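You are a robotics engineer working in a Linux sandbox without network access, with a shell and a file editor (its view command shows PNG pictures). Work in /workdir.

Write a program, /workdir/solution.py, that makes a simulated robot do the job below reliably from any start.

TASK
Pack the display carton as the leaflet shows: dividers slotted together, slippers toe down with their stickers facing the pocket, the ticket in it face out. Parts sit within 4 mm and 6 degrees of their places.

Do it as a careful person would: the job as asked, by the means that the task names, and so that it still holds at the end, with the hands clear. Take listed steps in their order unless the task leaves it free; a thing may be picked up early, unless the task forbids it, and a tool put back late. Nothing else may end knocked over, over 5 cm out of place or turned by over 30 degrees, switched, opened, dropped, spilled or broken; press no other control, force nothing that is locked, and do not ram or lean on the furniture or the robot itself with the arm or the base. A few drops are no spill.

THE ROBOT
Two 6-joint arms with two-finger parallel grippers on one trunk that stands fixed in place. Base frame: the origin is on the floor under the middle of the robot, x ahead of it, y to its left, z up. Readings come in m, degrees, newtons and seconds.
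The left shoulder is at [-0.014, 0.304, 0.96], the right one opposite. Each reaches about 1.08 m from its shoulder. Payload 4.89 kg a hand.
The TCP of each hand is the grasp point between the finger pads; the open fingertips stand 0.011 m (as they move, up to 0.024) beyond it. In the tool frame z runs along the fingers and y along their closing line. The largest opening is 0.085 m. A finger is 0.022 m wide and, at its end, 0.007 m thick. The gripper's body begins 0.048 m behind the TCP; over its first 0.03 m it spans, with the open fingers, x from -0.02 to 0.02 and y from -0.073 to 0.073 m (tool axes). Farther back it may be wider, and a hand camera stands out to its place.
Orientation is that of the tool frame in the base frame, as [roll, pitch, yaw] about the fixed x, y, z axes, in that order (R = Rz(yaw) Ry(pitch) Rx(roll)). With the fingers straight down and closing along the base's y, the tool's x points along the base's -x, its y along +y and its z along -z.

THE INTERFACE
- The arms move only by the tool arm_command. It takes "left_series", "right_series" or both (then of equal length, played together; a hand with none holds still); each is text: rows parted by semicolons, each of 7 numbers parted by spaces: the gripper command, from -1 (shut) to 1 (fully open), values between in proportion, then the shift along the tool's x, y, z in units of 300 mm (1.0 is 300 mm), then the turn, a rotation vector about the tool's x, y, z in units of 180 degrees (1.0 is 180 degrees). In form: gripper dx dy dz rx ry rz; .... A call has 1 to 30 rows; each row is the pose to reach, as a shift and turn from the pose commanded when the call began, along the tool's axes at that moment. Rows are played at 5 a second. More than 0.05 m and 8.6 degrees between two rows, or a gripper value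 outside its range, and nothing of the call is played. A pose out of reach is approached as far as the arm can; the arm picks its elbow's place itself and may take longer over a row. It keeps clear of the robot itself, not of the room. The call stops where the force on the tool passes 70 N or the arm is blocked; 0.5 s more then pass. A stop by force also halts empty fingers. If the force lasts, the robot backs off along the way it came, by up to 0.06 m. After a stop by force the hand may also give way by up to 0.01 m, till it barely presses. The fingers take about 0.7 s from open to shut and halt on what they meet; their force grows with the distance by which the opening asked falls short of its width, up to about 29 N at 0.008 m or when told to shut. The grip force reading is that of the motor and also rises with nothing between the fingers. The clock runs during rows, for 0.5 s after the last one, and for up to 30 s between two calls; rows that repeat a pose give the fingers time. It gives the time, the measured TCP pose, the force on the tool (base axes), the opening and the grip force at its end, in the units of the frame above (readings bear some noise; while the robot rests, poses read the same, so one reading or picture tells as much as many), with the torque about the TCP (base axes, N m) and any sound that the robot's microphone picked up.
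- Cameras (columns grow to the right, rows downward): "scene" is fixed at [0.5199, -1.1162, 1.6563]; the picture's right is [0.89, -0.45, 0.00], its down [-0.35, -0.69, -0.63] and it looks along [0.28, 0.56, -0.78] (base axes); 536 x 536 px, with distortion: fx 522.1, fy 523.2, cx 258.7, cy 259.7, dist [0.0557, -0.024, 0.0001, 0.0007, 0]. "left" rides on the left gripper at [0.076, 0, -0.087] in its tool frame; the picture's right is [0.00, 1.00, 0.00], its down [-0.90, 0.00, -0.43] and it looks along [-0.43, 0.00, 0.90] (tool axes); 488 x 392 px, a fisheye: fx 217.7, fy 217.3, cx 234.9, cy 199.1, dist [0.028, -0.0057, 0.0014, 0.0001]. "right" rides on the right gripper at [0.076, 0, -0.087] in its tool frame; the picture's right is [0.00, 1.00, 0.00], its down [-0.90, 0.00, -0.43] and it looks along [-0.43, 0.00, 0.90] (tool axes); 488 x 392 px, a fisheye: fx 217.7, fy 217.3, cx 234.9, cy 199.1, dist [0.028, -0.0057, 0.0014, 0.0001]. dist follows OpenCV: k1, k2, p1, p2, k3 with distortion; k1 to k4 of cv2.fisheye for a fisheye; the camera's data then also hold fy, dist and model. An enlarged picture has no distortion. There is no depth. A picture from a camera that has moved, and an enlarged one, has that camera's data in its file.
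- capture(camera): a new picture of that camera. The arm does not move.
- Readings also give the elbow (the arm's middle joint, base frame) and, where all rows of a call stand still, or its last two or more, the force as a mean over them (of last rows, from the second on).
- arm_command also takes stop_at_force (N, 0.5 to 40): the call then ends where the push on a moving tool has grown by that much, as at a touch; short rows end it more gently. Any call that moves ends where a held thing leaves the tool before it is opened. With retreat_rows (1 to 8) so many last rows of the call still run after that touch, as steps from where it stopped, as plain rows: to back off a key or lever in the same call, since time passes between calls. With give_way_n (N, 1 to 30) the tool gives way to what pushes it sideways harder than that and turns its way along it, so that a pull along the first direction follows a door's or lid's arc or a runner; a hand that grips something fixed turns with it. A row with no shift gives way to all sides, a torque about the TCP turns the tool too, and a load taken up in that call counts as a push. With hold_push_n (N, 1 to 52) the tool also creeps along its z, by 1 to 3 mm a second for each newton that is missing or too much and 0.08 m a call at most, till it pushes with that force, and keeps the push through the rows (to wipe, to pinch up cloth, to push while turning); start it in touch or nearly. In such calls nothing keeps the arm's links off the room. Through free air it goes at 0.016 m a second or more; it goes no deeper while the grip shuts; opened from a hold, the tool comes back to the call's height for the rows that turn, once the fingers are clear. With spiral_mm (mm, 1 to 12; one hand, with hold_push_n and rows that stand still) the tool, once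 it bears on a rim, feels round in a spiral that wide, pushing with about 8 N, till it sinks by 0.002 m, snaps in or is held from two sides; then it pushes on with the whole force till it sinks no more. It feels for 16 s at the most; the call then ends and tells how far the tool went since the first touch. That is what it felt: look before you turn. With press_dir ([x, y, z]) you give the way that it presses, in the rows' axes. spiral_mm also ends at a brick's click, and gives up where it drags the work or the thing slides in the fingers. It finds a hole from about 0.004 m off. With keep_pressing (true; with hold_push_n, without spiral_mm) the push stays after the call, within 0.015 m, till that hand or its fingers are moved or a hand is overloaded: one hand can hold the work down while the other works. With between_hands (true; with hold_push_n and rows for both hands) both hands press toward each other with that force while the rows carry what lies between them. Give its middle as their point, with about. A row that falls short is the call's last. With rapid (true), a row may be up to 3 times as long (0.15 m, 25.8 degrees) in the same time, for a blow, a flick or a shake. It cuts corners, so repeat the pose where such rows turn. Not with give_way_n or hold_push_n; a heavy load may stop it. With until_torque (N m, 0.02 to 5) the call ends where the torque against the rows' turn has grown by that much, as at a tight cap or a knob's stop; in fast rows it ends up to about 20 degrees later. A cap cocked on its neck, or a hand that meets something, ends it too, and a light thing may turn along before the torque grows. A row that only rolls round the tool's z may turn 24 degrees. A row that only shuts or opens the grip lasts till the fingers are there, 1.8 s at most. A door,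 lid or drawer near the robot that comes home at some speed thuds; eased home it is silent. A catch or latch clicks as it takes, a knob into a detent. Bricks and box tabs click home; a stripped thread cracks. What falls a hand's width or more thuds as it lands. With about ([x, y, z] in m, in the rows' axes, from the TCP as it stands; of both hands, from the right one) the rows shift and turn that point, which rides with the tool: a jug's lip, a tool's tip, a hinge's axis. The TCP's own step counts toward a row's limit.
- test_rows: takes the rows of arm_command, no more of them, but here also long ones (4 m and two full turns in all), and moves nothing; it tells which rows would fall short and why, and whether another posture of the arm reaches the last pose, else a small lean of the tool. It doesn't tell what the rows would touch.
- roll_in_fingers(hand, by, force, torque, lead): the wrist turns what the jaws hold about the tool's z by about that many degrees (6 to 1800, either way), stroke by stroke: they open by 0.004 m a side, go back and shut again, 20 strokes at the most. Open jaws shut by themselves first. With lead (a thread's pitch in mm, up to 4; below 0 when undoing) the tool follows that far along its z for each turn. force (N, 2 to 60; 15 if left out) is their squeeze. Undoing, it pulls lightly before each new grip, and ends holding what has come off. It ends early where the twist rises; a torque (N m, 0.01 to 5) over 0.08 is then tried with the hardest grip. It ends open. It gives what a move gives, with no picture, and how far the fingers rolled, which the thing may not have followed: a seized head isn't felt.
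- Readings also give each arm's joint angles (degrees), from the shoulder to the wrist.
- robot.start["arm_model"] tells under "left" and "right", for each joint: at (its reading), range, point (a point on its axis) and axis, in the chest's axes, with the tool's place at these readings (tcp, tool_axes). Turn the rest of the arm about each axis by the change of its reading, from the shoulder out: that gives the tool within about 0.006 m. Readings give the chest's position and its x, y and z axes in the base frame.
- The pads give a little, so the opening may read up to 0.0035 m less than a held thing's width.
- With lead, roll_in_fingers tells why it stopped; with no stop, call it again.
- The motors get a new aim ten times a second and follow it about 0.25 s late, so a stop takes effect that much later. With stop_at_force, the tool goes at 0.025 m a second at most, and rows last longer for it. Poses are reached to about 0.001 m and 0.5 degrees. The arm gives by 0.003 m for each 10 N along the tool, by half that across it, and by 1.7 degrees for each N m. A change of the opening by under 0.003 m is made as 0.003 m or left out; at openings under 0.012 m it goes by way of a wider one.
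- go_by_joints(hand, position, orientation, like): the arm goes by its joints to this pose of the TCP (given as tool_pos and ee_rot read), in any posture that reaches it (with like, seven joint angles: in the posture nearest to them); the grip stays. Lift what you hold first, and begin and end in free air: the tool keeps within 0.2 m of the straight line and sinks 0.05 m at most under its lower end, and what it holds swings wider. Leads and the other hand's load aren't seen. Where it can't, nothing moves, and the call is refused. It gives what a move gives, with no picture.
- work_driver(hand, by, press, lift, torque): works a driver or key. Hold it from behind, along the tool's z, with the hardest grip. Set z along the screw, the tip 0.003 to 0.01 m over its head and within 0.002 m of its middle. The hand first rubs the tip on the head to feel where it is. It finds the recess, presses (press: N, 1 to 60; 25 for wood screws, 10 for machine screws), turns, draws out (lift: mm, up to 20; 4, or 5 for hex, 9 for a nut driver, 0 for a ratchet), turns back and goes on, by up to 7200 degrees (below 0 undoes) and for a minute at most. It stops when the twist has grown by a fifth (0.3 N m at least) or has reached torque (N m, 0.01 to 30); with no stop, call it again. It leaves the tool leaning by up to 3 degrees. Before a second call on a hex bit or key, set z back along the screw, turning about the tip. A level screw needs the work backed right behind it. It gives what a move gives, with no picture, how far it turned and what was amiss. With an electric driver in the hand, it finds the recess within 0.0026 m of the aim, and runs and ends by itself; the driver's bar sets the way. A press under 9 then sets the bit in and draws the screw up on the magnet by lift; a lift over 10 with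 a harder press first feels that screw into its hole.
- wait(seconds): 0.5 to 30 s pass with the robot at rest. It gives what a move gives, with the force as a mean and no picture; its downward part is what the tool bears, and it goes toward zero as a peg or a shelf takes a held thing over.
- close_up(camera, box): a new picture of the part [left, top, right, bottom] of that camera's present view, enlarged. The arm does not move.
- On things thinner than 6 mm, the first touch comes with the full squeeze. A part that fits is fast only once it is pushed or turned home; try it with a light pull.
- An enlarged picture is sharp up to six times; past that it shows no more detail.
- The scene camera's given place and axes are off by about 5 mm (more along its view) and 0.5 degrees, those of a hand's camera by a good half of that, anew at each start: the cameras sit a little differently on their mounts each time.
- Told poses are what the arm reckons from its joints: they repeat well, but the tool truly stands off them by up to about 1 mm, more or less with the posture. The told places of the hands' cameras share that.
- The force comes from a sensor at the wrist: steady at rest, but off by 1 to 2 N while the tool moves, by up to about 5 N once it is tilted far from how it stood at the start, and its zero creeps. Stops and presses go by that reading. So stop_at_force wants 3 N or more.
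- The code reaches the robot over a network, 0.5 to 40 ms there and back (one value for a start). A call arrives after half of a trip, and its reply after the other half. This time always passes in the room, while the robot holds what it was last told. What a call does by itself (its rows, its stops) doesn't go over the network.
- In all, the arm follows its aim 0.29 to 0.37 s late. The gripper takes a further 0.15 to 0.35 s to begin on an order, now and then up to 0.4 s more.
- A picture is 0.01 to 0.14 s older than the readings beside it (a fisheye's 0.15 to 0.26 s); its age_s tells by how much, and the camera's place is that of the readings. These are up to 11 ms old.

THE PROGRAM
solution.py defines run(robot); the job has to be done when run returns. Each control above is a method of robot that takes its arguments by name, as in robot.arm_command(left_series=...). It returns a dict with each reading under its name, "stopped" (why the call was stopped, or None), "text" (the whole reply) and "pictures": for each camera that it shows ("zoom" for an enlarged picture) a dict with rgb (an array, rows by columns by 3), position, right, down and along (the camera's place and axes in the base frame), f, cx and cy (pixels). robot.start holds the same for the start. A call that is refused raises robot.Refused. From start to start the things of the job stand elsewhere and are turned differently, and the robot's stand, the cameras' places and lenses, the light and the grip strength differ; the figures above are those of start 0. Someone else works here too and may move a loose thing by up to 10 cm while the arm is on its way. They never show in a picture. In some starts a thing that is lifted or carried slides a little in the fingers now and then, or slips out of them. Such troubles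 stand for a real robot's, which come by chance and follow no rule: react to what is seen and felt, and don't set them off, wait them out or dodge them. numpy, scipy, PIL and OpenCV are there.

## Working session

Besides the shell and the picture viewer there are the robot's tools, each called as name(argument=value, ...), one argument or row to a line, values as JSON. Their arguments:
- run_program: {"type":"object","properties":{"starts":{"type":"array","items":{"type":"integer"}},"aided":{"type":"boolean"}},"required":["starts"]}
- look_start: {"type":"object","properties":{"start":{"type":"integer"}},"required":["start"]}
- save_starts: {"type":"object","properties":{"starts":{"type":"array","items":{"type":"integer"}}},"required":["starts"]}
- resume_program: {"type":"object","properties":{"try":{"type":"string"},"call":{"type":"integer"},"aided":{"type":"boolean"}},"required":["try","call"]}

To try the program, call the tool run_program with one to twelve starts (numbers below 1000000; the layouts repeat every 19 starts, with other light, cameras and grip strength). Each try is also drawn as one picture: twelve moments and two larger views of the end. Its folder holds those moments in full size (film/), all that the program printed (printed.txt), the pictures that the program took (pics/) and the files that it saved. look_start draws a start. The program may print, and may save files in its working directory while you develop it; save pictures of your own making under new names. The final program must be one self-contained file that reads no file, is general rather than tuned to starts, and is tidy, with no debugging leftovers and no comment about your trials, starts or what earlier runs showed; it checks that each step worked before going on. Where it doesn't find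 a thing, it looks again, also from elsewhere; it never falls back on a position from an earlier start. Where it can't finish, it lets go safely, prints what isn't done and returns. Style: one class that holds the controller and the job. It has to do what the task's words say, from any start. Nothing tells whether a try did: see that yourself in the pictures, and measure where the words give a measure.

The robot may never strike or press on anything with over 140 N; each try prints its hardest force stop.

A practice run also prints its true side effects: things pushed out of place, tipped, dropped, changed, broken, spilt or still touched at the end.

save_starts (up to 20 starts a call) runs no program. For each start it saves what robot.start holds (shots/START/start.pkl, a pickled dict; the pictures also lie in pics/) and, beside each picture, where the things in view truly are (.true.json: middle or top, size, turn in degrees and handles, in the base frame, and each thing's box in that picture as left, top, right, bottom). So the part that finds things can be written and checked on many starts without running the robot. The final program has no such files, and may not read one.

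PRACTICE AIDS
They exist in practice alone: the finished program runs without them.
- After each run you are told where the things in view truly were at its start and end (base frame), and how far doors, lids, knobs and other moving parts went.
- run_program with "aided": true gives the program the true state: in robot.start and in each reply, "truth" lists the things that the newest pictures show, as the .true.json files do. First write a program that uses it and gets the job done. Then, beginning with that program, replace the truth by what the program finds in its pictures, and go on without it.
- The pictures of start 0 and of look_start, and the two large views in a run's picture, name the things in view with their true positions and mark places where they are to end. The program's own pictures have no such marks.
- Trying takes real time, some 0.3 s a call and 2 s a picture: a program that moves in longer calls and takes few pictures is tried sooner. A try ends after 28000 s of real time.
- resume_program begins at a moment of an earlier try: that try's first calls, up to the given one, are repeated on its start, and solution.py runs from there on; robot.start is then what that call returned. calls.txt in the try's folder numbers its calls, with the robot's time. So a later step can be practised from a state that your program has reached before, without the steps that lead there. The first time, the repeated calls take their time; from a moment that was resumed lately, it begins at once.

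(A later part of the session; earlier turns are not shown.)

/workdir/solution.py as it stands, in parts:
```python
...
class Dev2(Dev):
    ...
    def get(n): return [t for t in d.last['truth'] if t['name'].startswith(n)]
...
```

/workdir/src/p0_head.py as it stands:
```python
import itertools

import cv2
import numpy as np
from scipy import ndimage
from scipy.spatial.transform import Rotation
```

View /workdir/dev/a.png

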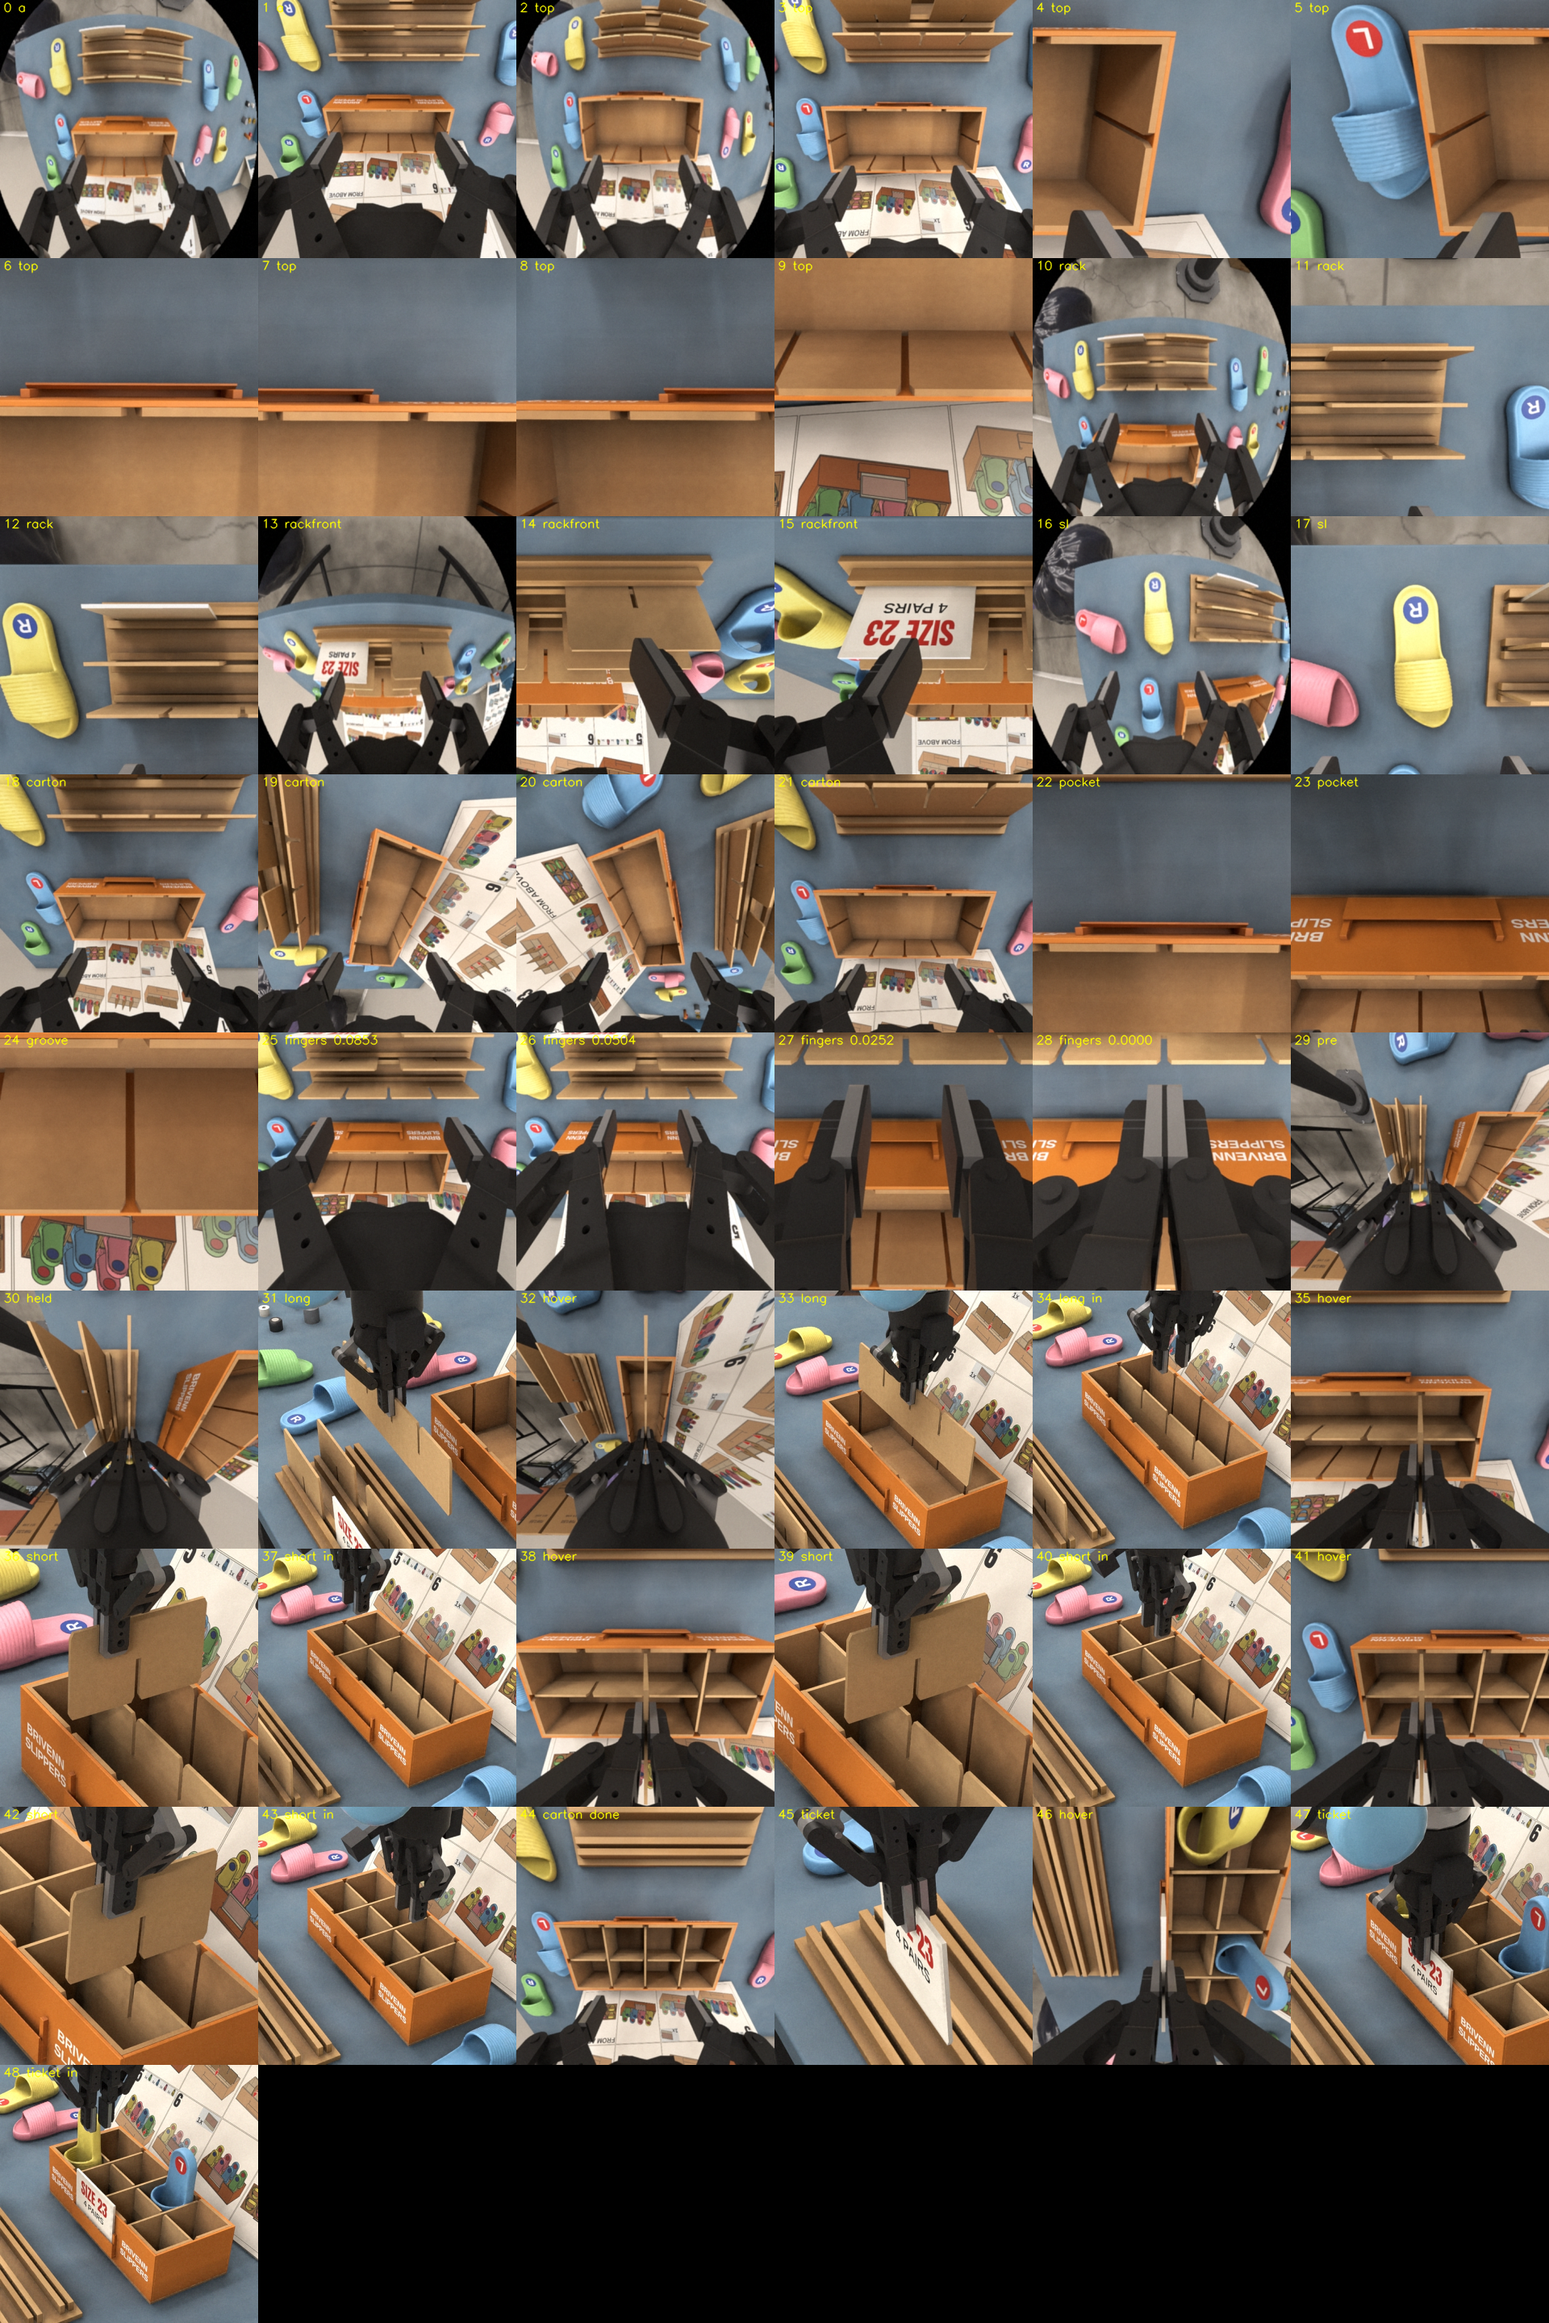

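```bash
cd /workdir && cat > src/p1_geo.py <<'E'

# ---------------------------------------------------------------- geometry

def unit(v):
    v = np.asarray(v, float)
    return v / (np.linalg.norm(v, axis=-1, keepdims=True) + 1e-12)


def turn(axes, degrees):
    return Rotation.from_euler(axes, degrees, degrees=True).as_matrix()


def from_vector(v):
    return cv2.Rodrigues(np.array(v, float))[0]


def to_vector(R):
    return Rotation.from_matrix(R).as_rotvec()


def pose(p=(0, 0, 0), R=np.eye(3)):
    T = np.eye(4)
    T[:3, :3], T[:3, 3] = R, p
    return T


def frame(p, axes):
    """The pose at p whose axes come nearest to the three given ones."""
    u, _, vt = np.linalg.svd(np.transpose(axes))
    return pose(p, u @ vt)


def inverse(T):
    return pose(-T[:3, :3].T @ T[:3, 3], T[:3, :3].T)


def apply(T, points):
    return np.asarray(points, float) @ T[:3, :3].T + T[:3, 3]


def raised(T, height):
    return pose((0, 0, height)) @ T


def backed(tool, distance):
    return tool @ pose((0, 0, -distance))


def nudge(x):
    """The pose for a shift (m) and a rotation vector (degrees)."""
    return pose(x[:3], from_vector(np.radians(x[3:6])))


def pivot(point, axis, degrees):
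    R = from_vector(np.radians(degrees) * np.asarray(axis))
    return pose(point - R @ point, R)


def blend(A, B, share):
    swing = from_vector(share * to_vector(A[:3, :3].T @ B[:3, :3]))
    return pose(A[:3, 3] + share * (B[:3, 3] - A[:3, 3]), A[:3, :3] @ swing)


def apart(A, B):
    """Distance (m) and angle (degrees) between two poses."""
    cosine = (np.sum(A[:3, :3] * B[:3, :3]) - 1) / 2
    return np.array([np.linalg.norm(A[:3, 3] - B[:3, 3]), np.degrees(np.arccos(np.clip(cosine, -1, 1)))])


def near(A, B, distance, degrees):
    return bool(np.all(apart(A, B) < (distance, degrees)))


def heading(v):
    return np.degrees(np.arctan2(v[1], v[0]))


def angle_about(axis, a, b):
    """The turn about the axis that takes direction a to direction b."""
    return np.degrees(np.arctan2(np.linalg.det([axis, a, b]), a @ b - (a @ axis) * (b @ axis)))


def corners(low, high):
    return np.array(list(itertools.product(*zip(low, high))), float)


def ramp(x, zero, one):
    return np.clip((x - zero) / (one - zero), 0, 1)

E
cat > src/p4_arm.py <<'E'

# ---------------------------------------------------------------- arms and obstacles

DOWN = np.diag([-1.0, 1.0, -1.0])
MOVING_JOINTS = [0, 1, 3, 4, 5, 6]


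def read_arm(start, side):
    told, chest = start["arm_model"][side], frame(start["chest position"], start["chest axes"])
    at, limits, points, axes = (np.array(told[key], float)[MOVING_JOINTS]
                                for key in ("at", "range", "point", "axis"))
    return {"at": at, "limits": limits, "points": apply(chest, points), "axes": unit(axes) @ chest[:3, :3].T,
            "tool": chest @ frame(told["tcp"], told["tool_axes"])}


def forward(arm, joints):
    """The tool's pose and the places of the joints."""
    moved, places = np.eye(4), []
    for point, axis, change in zip(arm["points"], arm["axes"], joints - arm["at"]):
        places.append(apply(moved, point))
        moved = moved @ pivot(point, axis, change)
    return moved @ arm["tool"], np.array(places)


def joints_for(arm, tool, spare=1.0):
    """The elbow-up joint angles for a tool pose; None where too little is to spare to the limits."""
    (base, shoulder, elbow, _, wrist, knuckle), axes = arm["points"], arm["axes"]
    across, motion = axes[1], tool @ inverse(arm["tool"])
    offset = np.linalg.det([axes[0], wrist - knuckle, base - knuckle]) / np.linalg.norm((wrist - knuckle)[:2])
    before, after = (heading(v) - np.degrees(np.arcsin(np.clip(offset / np.hypot(*v[:2]), -1, 1)))
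                     for v in (knuckle - base, apply(motion, knuckle) - base))
    pan = (after - before) * axes[0][2]
    motion = pivot(base, axes[0], -pan) @ motion
    ahead = motion[:3, :3] @ axes[5]
    pitch = angle_about(across, axes[5], ahead)
    pitched = pivot(wrist, across, pitch)[:3, :3]
    upper, lower, span = (v - (v @ across) * across for v in (
        elbow - shoulder, wrist - elbow, apply(motion, knuckle) + pitched @ (wrist - knuckle) - shoulder))
    cosine = (span @ span - upper @ upper - lower @ lower) / (2 * np.sqrt((upper @ upper) * (lower @ lower)))
    if abs(cosine) > 1.002 - 0.022 * spare:
        return None
    bent = angle_about(across, upper, lower)
    bend = np.sign(bent) * np.degrees(np.arccos(np.clip(cosine, -1, 1))) - bent
    lift = angle_about(across, upper + pivot(elbow, across, bend)[:3, :3] @ lower, span)
    nod = angle_about(axes[4], axes[5], pitched.T @ ahead)
    rest = pivot(knuckle, axes[4], -nod)[:3, :3] @ pitched.T @ motion[:3, :3]
    joints = arm["at"] + [pan, lift, bend * (axes[2] @ across), (pitch - lift - bend) * (axes[3] @ across),
                          nod, angle_about(axes[5], axes[4], rest @ axes[4])]
    low, high = arm["limits"].T
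    joints = (joints - low + 4) % 360 + low - 4
    within = np.all((joints > low - 1 + 3 * spare) & (joints < high + 1 - 3 * spare))
    return joints if within and abs(ahead @ across) < 1 - 0.05 * spare else None


def fingertip(opening):
    """How far the fingertips stand beyond the TCP."""
    return np.interp(opening, (0, 0.03, 0.06, 0.085), (0.024, 0.023, 0.0185, 0.011))


def hand_balls(opening):
    """The gripper, its camera and the wrist as balls (x, y, z, radius) in the tool frame."""
    half, tip = opening / 2, fingertip(opening)
    finger = [(x, half + 0.004, tip - z, 0.004) for x in (-0.007, 0.007) for z in (0.004, 0.014)]
    finger += [(0, half + 0.008, tip - 0.028, 0.011), (0, half + 0.012, tip - 0.05, 0.016),
               (0, 0.03 + half / 2, -0.055, 0.021), (0, 0.045, -0.08, 0.021)]
    body = [(0, 0, -0.09, 0.036), (0, 0, -0.13, 0.043), (0, 0, -0.18, 0.045), (0, 0, -0.245, 0.062),
            (0.085, 0, -0.102, 0.024), (0.055, 0, -0.11, 0.014), (-0.048, 0, -0.13, 0.024)]
    return np.vstack([finger, np.array(finger) * (1, -1, 1, 1), body])


def hand_boxes(tool, opening):
    """The gripper as boxes, for telling what it hides from a camera."""
    half, tip = opening / 2, fingertip(opening)
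    spans = [((-0.04, -0.042, -0.32), (0.04, 0.042, -0.052)), ((-0.07, -0.07, -0.32), (0.07, 0.07, -0.19)),
             ((-0.07, -0.02, -0.15), (0.105, 0.02, -0.092))]
    for side in (1, -1):
        spans += [((-0.013, side * (half - 0.001), -0.02), (0.013, side * (half + 0.017), tip + 0.002)),
                  ((-0.021, side * (half / 2), -0.1), (0.021, side * 0.076, tip - 0.036))]
    return [(tool, *np.sort(span, axis=0)) for span in spans]


def moved_balls(T, balls):
    return np.c_[apply(T, balls[:, :3]), balls[:, 3]]


def link_balls(places):
    """The forearm and the first wrist joints as balls."""
    return np.c_[np.vstack([np.linspace(places[2], places[3], 6), places[4]]), np.full(7, 0.062)]


def clearance(balls, boxes):
    """The least gap between any ball and any box (pose, low, high)."""
    least = 1.0
    for T, low, high in boxes:
        local = (balls[:, :3] - T[:3, 3]) @ T[:3, :3]
        beyond = np.maximum(low - local, local - high)
        gaps = np.linalg.norm(np.maximum(beyond, 0), axis=1) + np.minimum(beyond.max(1), 0)
        least = min(least, np.min(gaps - balls[:, 3]))
    return least


def joint_rows(arm, a, b):
    """Tool poses and joint places, a row apart, from joint angles a to b."""
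    count = 2
    while True:
        shares = np.linspace(0, 1, count + 1)
        states = [forward(arm, a + (b - a) * share) for share in shares]
        longest = max(np.max(apart(p[0], q[0]) / (0.042, 8.0)) for p, q in zip(states, states[1:]))
        if longest < 1:
            ends = [forward(arm, a + (b - a) * share) for share in (0.3 / count, 1 - 0.3 / count)]
            return [ends[0], *states[1:-1], ends[1], states[-1]]
        count = int(count * longest) + 1

E
cat > dev/t4.py <<'E'
for f in ('../src/p0_head.py','../src/p1_geo.py','../src/p4_arm.py','tools.py'): exec(open(f).read())
import time
for s in (0,5,11):
  st=pickle.load(open('../shots/%d/start.pkl'%s,'rb'))
  for side in ('left','right'):
    arm=read_arm(st,side); e=0; rng=np.random.default_rng(0); t=time.time(); n=0
    for k in range(300):
        q=rng.uniform([-60,-10,15,40,30,-170],[60,70,110,200,150,170]); T,_=forward(arm,q); r=joints_for(arm,T)
        if r is None: n+=1; continue
        e=np.maximum(e,np.r_[np.abs(r-q).max(),apart(forward(arm,r)[0],T)*(1000,1)])
    print(side,arm['at'],e,n,time.time()-t)
E
cd dev && python3 t4.py
```

```text
left [32.57 11.47 81.9  93.59 89.99 32.49] [282.94 198.66   0.  ] 15 0.14330816268920898
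right [-23.17 -17.01 115.29  98.29  90.   -23.14] [266.85 110.98   0.  ] 9 0.1423969268798828
left [ 29.41  22.81  78.3  101.05  89.96  29.39] [281.22 178.91   0.  ] 19 0.14467263221740723
right [-20.93  -9.19 108.18  98.98  89.97 -20.95] [266.85 111.04   0.  ] 9 0.1425638198852539
left [ 13.13  14.38  86.24 100.6   90.    13.15] [282.59 190.11   0.  ] 14 0.14518356323242188
right [-20.2   -6.85 106.87 100.03  90.   -20.19] [266.87 111.02   0.  ] 9 0.14442086219787598
```

```bash
cd /workdir/dev && sed -i 's/\[-60,-10,15,40,30,-170\]/[-60,10,15,40,30,-170]/' t4.py && python3 t4.py
```

```text
left [32.57 11.47 81.9  93.59 89.99 32.49] [308.33 199.82   0.  ] 9 0.14612793922424316
right [-23.17 -17.01 115.29  98.29  90.   -23.14] [ 29.26 112.27   0.  ] 10 0.17083144187927246
left [ 29.41  22.81  78.3  101.05  89.96  29.39] [305.9  187.74   0.  ] 8 0.13809728622436523
right [-20.93  -9.19 108.18  98.98  89.97 -20.95] [ 29.3  112.32   0.  ] 10 0.13765311241149902
left [ 13.13  14.38  86.24 100.6   90.    13.15] [307.82 191.23   0.  ] 8 0.13422703742980957
right [-20.2   -6.85 106.87 100.03  90.   -20.19] [ 29.28 112.3    0.  ] 10 0.13046741485595703
```

```bash
cd /workdir && python3 - <<'E'
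s=open('src/p4_arm.py').read()
s=s.replace('''    return {"at": at, "limits"''','''    points[5] = points[4] + ((points[5] - points[4]) @ axes[4]) * axes[4]
    return {"at": at, "limits"''')
open('src/p4_arm.py','w').write(s)
E
cd dev && python3 t4.py
```

```text
left [32.57 11.47 81.9  93.59 89.99 32.49] [307.3  181.99   0.  ] 6 0.14023685455322266
right [-23.17 -17.01 115.29  98.29  90.   -23.14] [0.07 0.12 0.  ] 0 0.14256763458251953
left [ 29.41  22.81  78.3  101.05  89.96  29.39] [304.79 192.25   0.  ] 7 0.14308929443359375
right [-20.93  -9.19 108.18  98.98  89.97 -20.95] [0.03 0.05 0.  ] 0 0.14549708366394043
left [ 13.13  14.38  86.24 100.6   90.    13.15] [306.77 184.23   0.  ] 5 0.14279723167419434
right [-20.2   -6.85 106.87 100.03  90.   -20.19] [0.08 0.12 0.  ] 0 0.13994526863098145
```

```bash
cd /workdir && python3 -c "
import pickle
d=pickle.load(open('shots/0/start.pkl','rb')); print(d['arm_model']['left'])
for s in range(19):
    d=pickle.load(open('shots/%d/start.pkl'%s,'rb')); print(d['left_tool_pos'],d['right_tool_pos'],end='; ')"
```

```text
{'at': [32.57, 11.47, 0.0, 81.9, 93.59, 89.99, 32.49], 'range': [[-170.0, 170.0], [-95.0, 112.0], [0.0, 0.0], [2.0, 164.0], [-66.0, 273.0], [-170.0, 170.0], [-175.0, 175.0]], 'point': [[0.06, 0.42, 0.0], [-0.0143, 0.3037, 0.0], [-0.0143, 0.3037, 0.0], [0.1275, 0.3686, 0.4165], [0.4572, 0.1579, 0.3935], [0.3889, 0.0509, 0.3935], [0.4735, -0.0031, 0.2939]], 'axis': [[0.0, 0.0, -1.0], [0.5383, 0.8427, 0.0], [0.0, 0.0, 0.0], [0.5383, 0.8427, 0.0], [-0.5383, -0.8427, 0.0], [0.8427, -0.5383, 0.004], [-0.0033, 0.0022, 1.0]], 'slides': [False, False, False, False, False, False, False], 'tcp': [0.474, -0.0035, 0.1518], 'tool_axes': [[-1.0, 0.0013, -0.0033], [0.0013, 1.0, -0.0022], [0.0033, -0.0022, -1.0]]}
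[0.4739, -0.0035, 1.1119] [0.4468, -0.4399, 1.0679]; [0.557, 0.0584, 1.0218] [0.5281, -0.3706, 1.038]; [0.5573, 0.0596, 1.0905] [0.6004, -0.4342, 1.0262]; [0.5558, 0.0694, 1.0285] [0.5284, -0.3751, 1.0305]; [0.4707, 0.0552, 1.1111] [0.6215, -0.4342, 1.0648]; [0.5597, -0.0157, 1.0341] [0.4994, -0.4445, 1.0762]; [0.6429, 0.0713, 1.0104] [0.4945, -0.4394, 1.1057]; [0.4735, 0.0315, 1.1039] [0.554, -0.5516, 1.08]; [0.6446, 0.0547, 1.0156] [0.5791, -0.4172, 1.0755]; [0.5604, -0.0124, 1.0637] [0.6375, -0.4898, 1.0175]; [0.5597, 0.0283, 1.0768] [0.5412, -0.3846, 1.083]; [0.6049, 0.1554, 1.0574] [0.5149, -0.4445, 1.0715]; [0.589, 0.0727, 1.0222] [0.5706, -0.4568, 1.1077]; [0.555, 0.0767, 1.0507] [0.461, -0.4062, 1.1002]; [0.5598, 0.0278, 1.0825] [0.5796, -0.4712, 1.0555]; [0.5602, 0.005, 1.0664] [0.5303, -0.414, 1.0682]; [0.5596, 0.0239, 1.0281] [0.4463, -0.4118, 1.1035]; [0.6513, 0.053, 1.0148] [0.6131, -0.4293, 1.0387]; [0.6071, 0.1045, 1.0737] [0.5789, -0.508, 1.1126]; 
```

```bash
cd /workdir && sed -i 's/np.linalg.det(\[axes\[0\], wrist - knuckle, base - knuckle\]) \/ np.linalg.norm((wrist - knuckle)\[:2\])/np.cross(unit((wrist - knuckle) * (1, 1, 0)), base - knuckle)[2]/' src/p4_arm.py && (cd dev && python3 t4.py | head -2) && cat > src/p5_control.py <<'E'

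# ---------------------------------------------------------------- controller and job

class Setback(Exception):
    """A step did not work; the job looks again and retries."""


class Packer:
    def __init__(self, robot):
        self.robot, self.reading = robot, robot.start
        self.arms = {side: read_arm(robot.start, side) for side in ("left", "right")}
        self.asked = {side: 0.085 for side in self.arms}
        self.lenses = robot.start["pictures"]
        self.mounts = {camera: np.eye(4) for camera in ("left", "right", "scene")}
        self.gains = {}
        self.load = np.zeros((0, 4))

    # ------------------------------------------------------------ moving

    def tool(self, side="right"):
        return pose(self.reading[side + "_tool_pos"], turn("xyz", self.reading[side + "_ee_rot"]))

    def opening(self, side="right"):
        return self.reading[side + "_opening"]

    def joints(self, side="right"):
        return np.array(self.reading[side + "_joint angles"])[MOVING_JOINTS]

    def play(self, poses, side="right", **options):
        """Plays tool poses as rows. Gives the reason for a stop, or None."""
        origin = self.tool(side)
        for first in range(0, len(poses), 30):
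            steps = [inverse(origin) @ goal for goal in poses[first:first + 30]]
            rows = [np.r_[self.asked[side] / 0.0425 - 1, step[:3, 3] / 0.3, to_vector(step[:3, :3]) / np.pi]
                    for step in steps]
            series = "; ".join(" ".join(f"{number:.6f}" for number in row) for row in rows)
            self.reading = self.robot.arm_command(**{side + "_series": series}, **options)
            if self.reading["stopped"]:
                return self.reading["stopped"]
            origin = origin @ steps[-1]
        return None

    def line(self, goal, side="right", pace=0.03, **options):
        start = self.tool(side)
        count = int(np.max(apart(start, goal) / (pace, 6))) + 1
        shares = [*np.arange(1, count) / count, 1 - 0.25 / count, 1, 1]
        return self.play([blend(start, goal, share) for share in shares], side, **options)

    def grip(self, opening, side="right"):
        self.asked[side] = opening
        return self.play([self.tool(side)], side)

    def travel(self, goal, side="right"):
        arm = self.arms[side]
        rows = joint_rows(arm, joints_for(arm, self.tool(side), 0), joints_for(arm, goal))
        return self.play([tool for tool, _ in rows] + [goal] * 2, side)

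    # ------------------------------------------------------------ looking

    def picture(self, points, camera="right"):
        """An enlarged picture of the part of a camera's view that holds the points."""
        lens = self.lenses[camera]
        eye = told_pose(lens) if camera == "scene" else self.tool(camera) @ HAND_CAMERA
        self.reading = self.robot.close_up(camera=camera, box=box_around(lens, apply(inverse(eye), points)))
        shot = self.reading["pictures"]["zoom"]
        return {"camera": camera, "rgb": shot["rgb"].astype(np.float32) / 255, "f": shot["f"],
                "centre": np.array([shot["cx"], shot["cy"]]), "pose": told_pose(shot) @ self.mounts[camera],
                "hand": [box for side in self.arms for box in hand_boxes(self.tool(side), self.opening(side))],
                "maps": {}}
E
cat > dev/extra.py <<'E'
HAND_CAMERA = frame((0.076, 0, -0.0865), [(0, 1, 0), (-0.9026, 0, -0.4305), (-0.4305, 0, 0.9026)])
def told_pose(shot):
    return frame(shot["position"], [shot["right"], shot["down"], shot["along"]])
def box_around(lens, seen):
    """The box of a camera's whole view that is enlarged to the square around points (camera frame)."""
    flat = np.clip(seen[:, :2] / np.maximum(seen[:, 2:], 0.02), -1.25, 1.25)
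    middle, half = (flat.min(0) + flat.max(0)) / 2, max(np.ptp(flat, axis=0).max() / 2, 0.085)
    square = corners(middle - half, middle + half)
    if lens.get("model") == "fisheye":
        radius = np.linalg.norm(square, axis=1, keepdims=True) + 1e-9
        square *= np.arctan(radius) * (1 + lens["dist"][0] * np.arctan(radius) ** 2) / radius
    pixels = np.clip(square * lens["f"] + (lens["cx"], lens["cy"]), 0, lens["rgb"].shape[1::-1])
    return [int(v) for v in np.sort(pixels, axis=0)[1:3].ravel()]
def pointing(spin, lean=0.0, toward=0.0):
    """The tool's axes, fingers down, turned about the vertical and leaning toward a heading."""
    return turn("zyz", (spin - toward, -lean, toward)) @ DOWN
def viewpoint(target, axes, distance):
    """The tool pose from which the hand camera sees a target clear of the fingers."""
    return pose(target, axes) @ pose(-apply(HAND_CAMERA, distance * unit((0, -0.28, 1))))
E
cat > dev/e6.py <<'E'
import pickle
class Dev(Packer):
    log=[]
    def picture(s,points,camera='right',tag=''):
        p=super().picture(points,camera); c=dict(s.reading['pictures']['zoom']); c.update(cam=camera,tag=tag,tool=s.tool(),opening=s.opening(),truth=s.reading.get('truth')); s.log.append(c); return p
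def run(robot):
    d=Dev(robot)
    tr={t['name']:t for t in robot.start['truth']}
    c=np.array(tr['display carton']['centre']); r=np.array(tr['long divider']['centre'])-(0.045,0,0)
    try:
        d.travel(pose((0.45,0.4,1.1),DOWN),'left')
        d.picture(corners((0.6,-0.9,0.74),(1.15,0.1,0.9)),'scene','all')
        d.picture(c+corners((-.1,-.17,-.04),(.1,.17,.04)),'scene','carton')
        for y in (-0.7,-0.42,-0.14):
            d.travel(viewpoint((0.85,y,0.74),pointing(0,5),0.46))
            d.picture(corners((0.58,y-.22,0.74),(1.1,y+.22,0.74)),tag='survey')
        for spin,lean,dist in ((-70,15,0.27),(0,25,0.22),(70,15,0.27)):
            d.travel(viewpoint(c+(0,0,0.04),pointing(spin,lean),dist))
            d.picture(c+corners((-.085,-.16,-.04),(.085,.16,.04)),tag='calib')
        for spin,lean,dist in ((0,20,0.22),(-90,0,0.24)):
            d.travel(viewpoint(r+(0,0,0.04),pointing(spin,lean),dist))
            d.picture(r+corners((-.07,-.16,-.04),(.07,.16,.04)),tag='rack')
    finally: pickle.dump(d.log,open('log.pkl','wb'))
E
cat src/p0_head.py src/p1_geo.py src/p4_arm.py dev/extra.py src/p5_control.py dev/e6.py > solution.py
```

```text
left [32.57 11.47 81.9  93.59 89.99 32.49] [0.04 0.07 0.  ] 0 0.15678715705871582
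right [-23.17 -17.01 115.29  98.29  90.   -23.14] [0.07 0.12 0.  ] 0 0.15334534645080566
```

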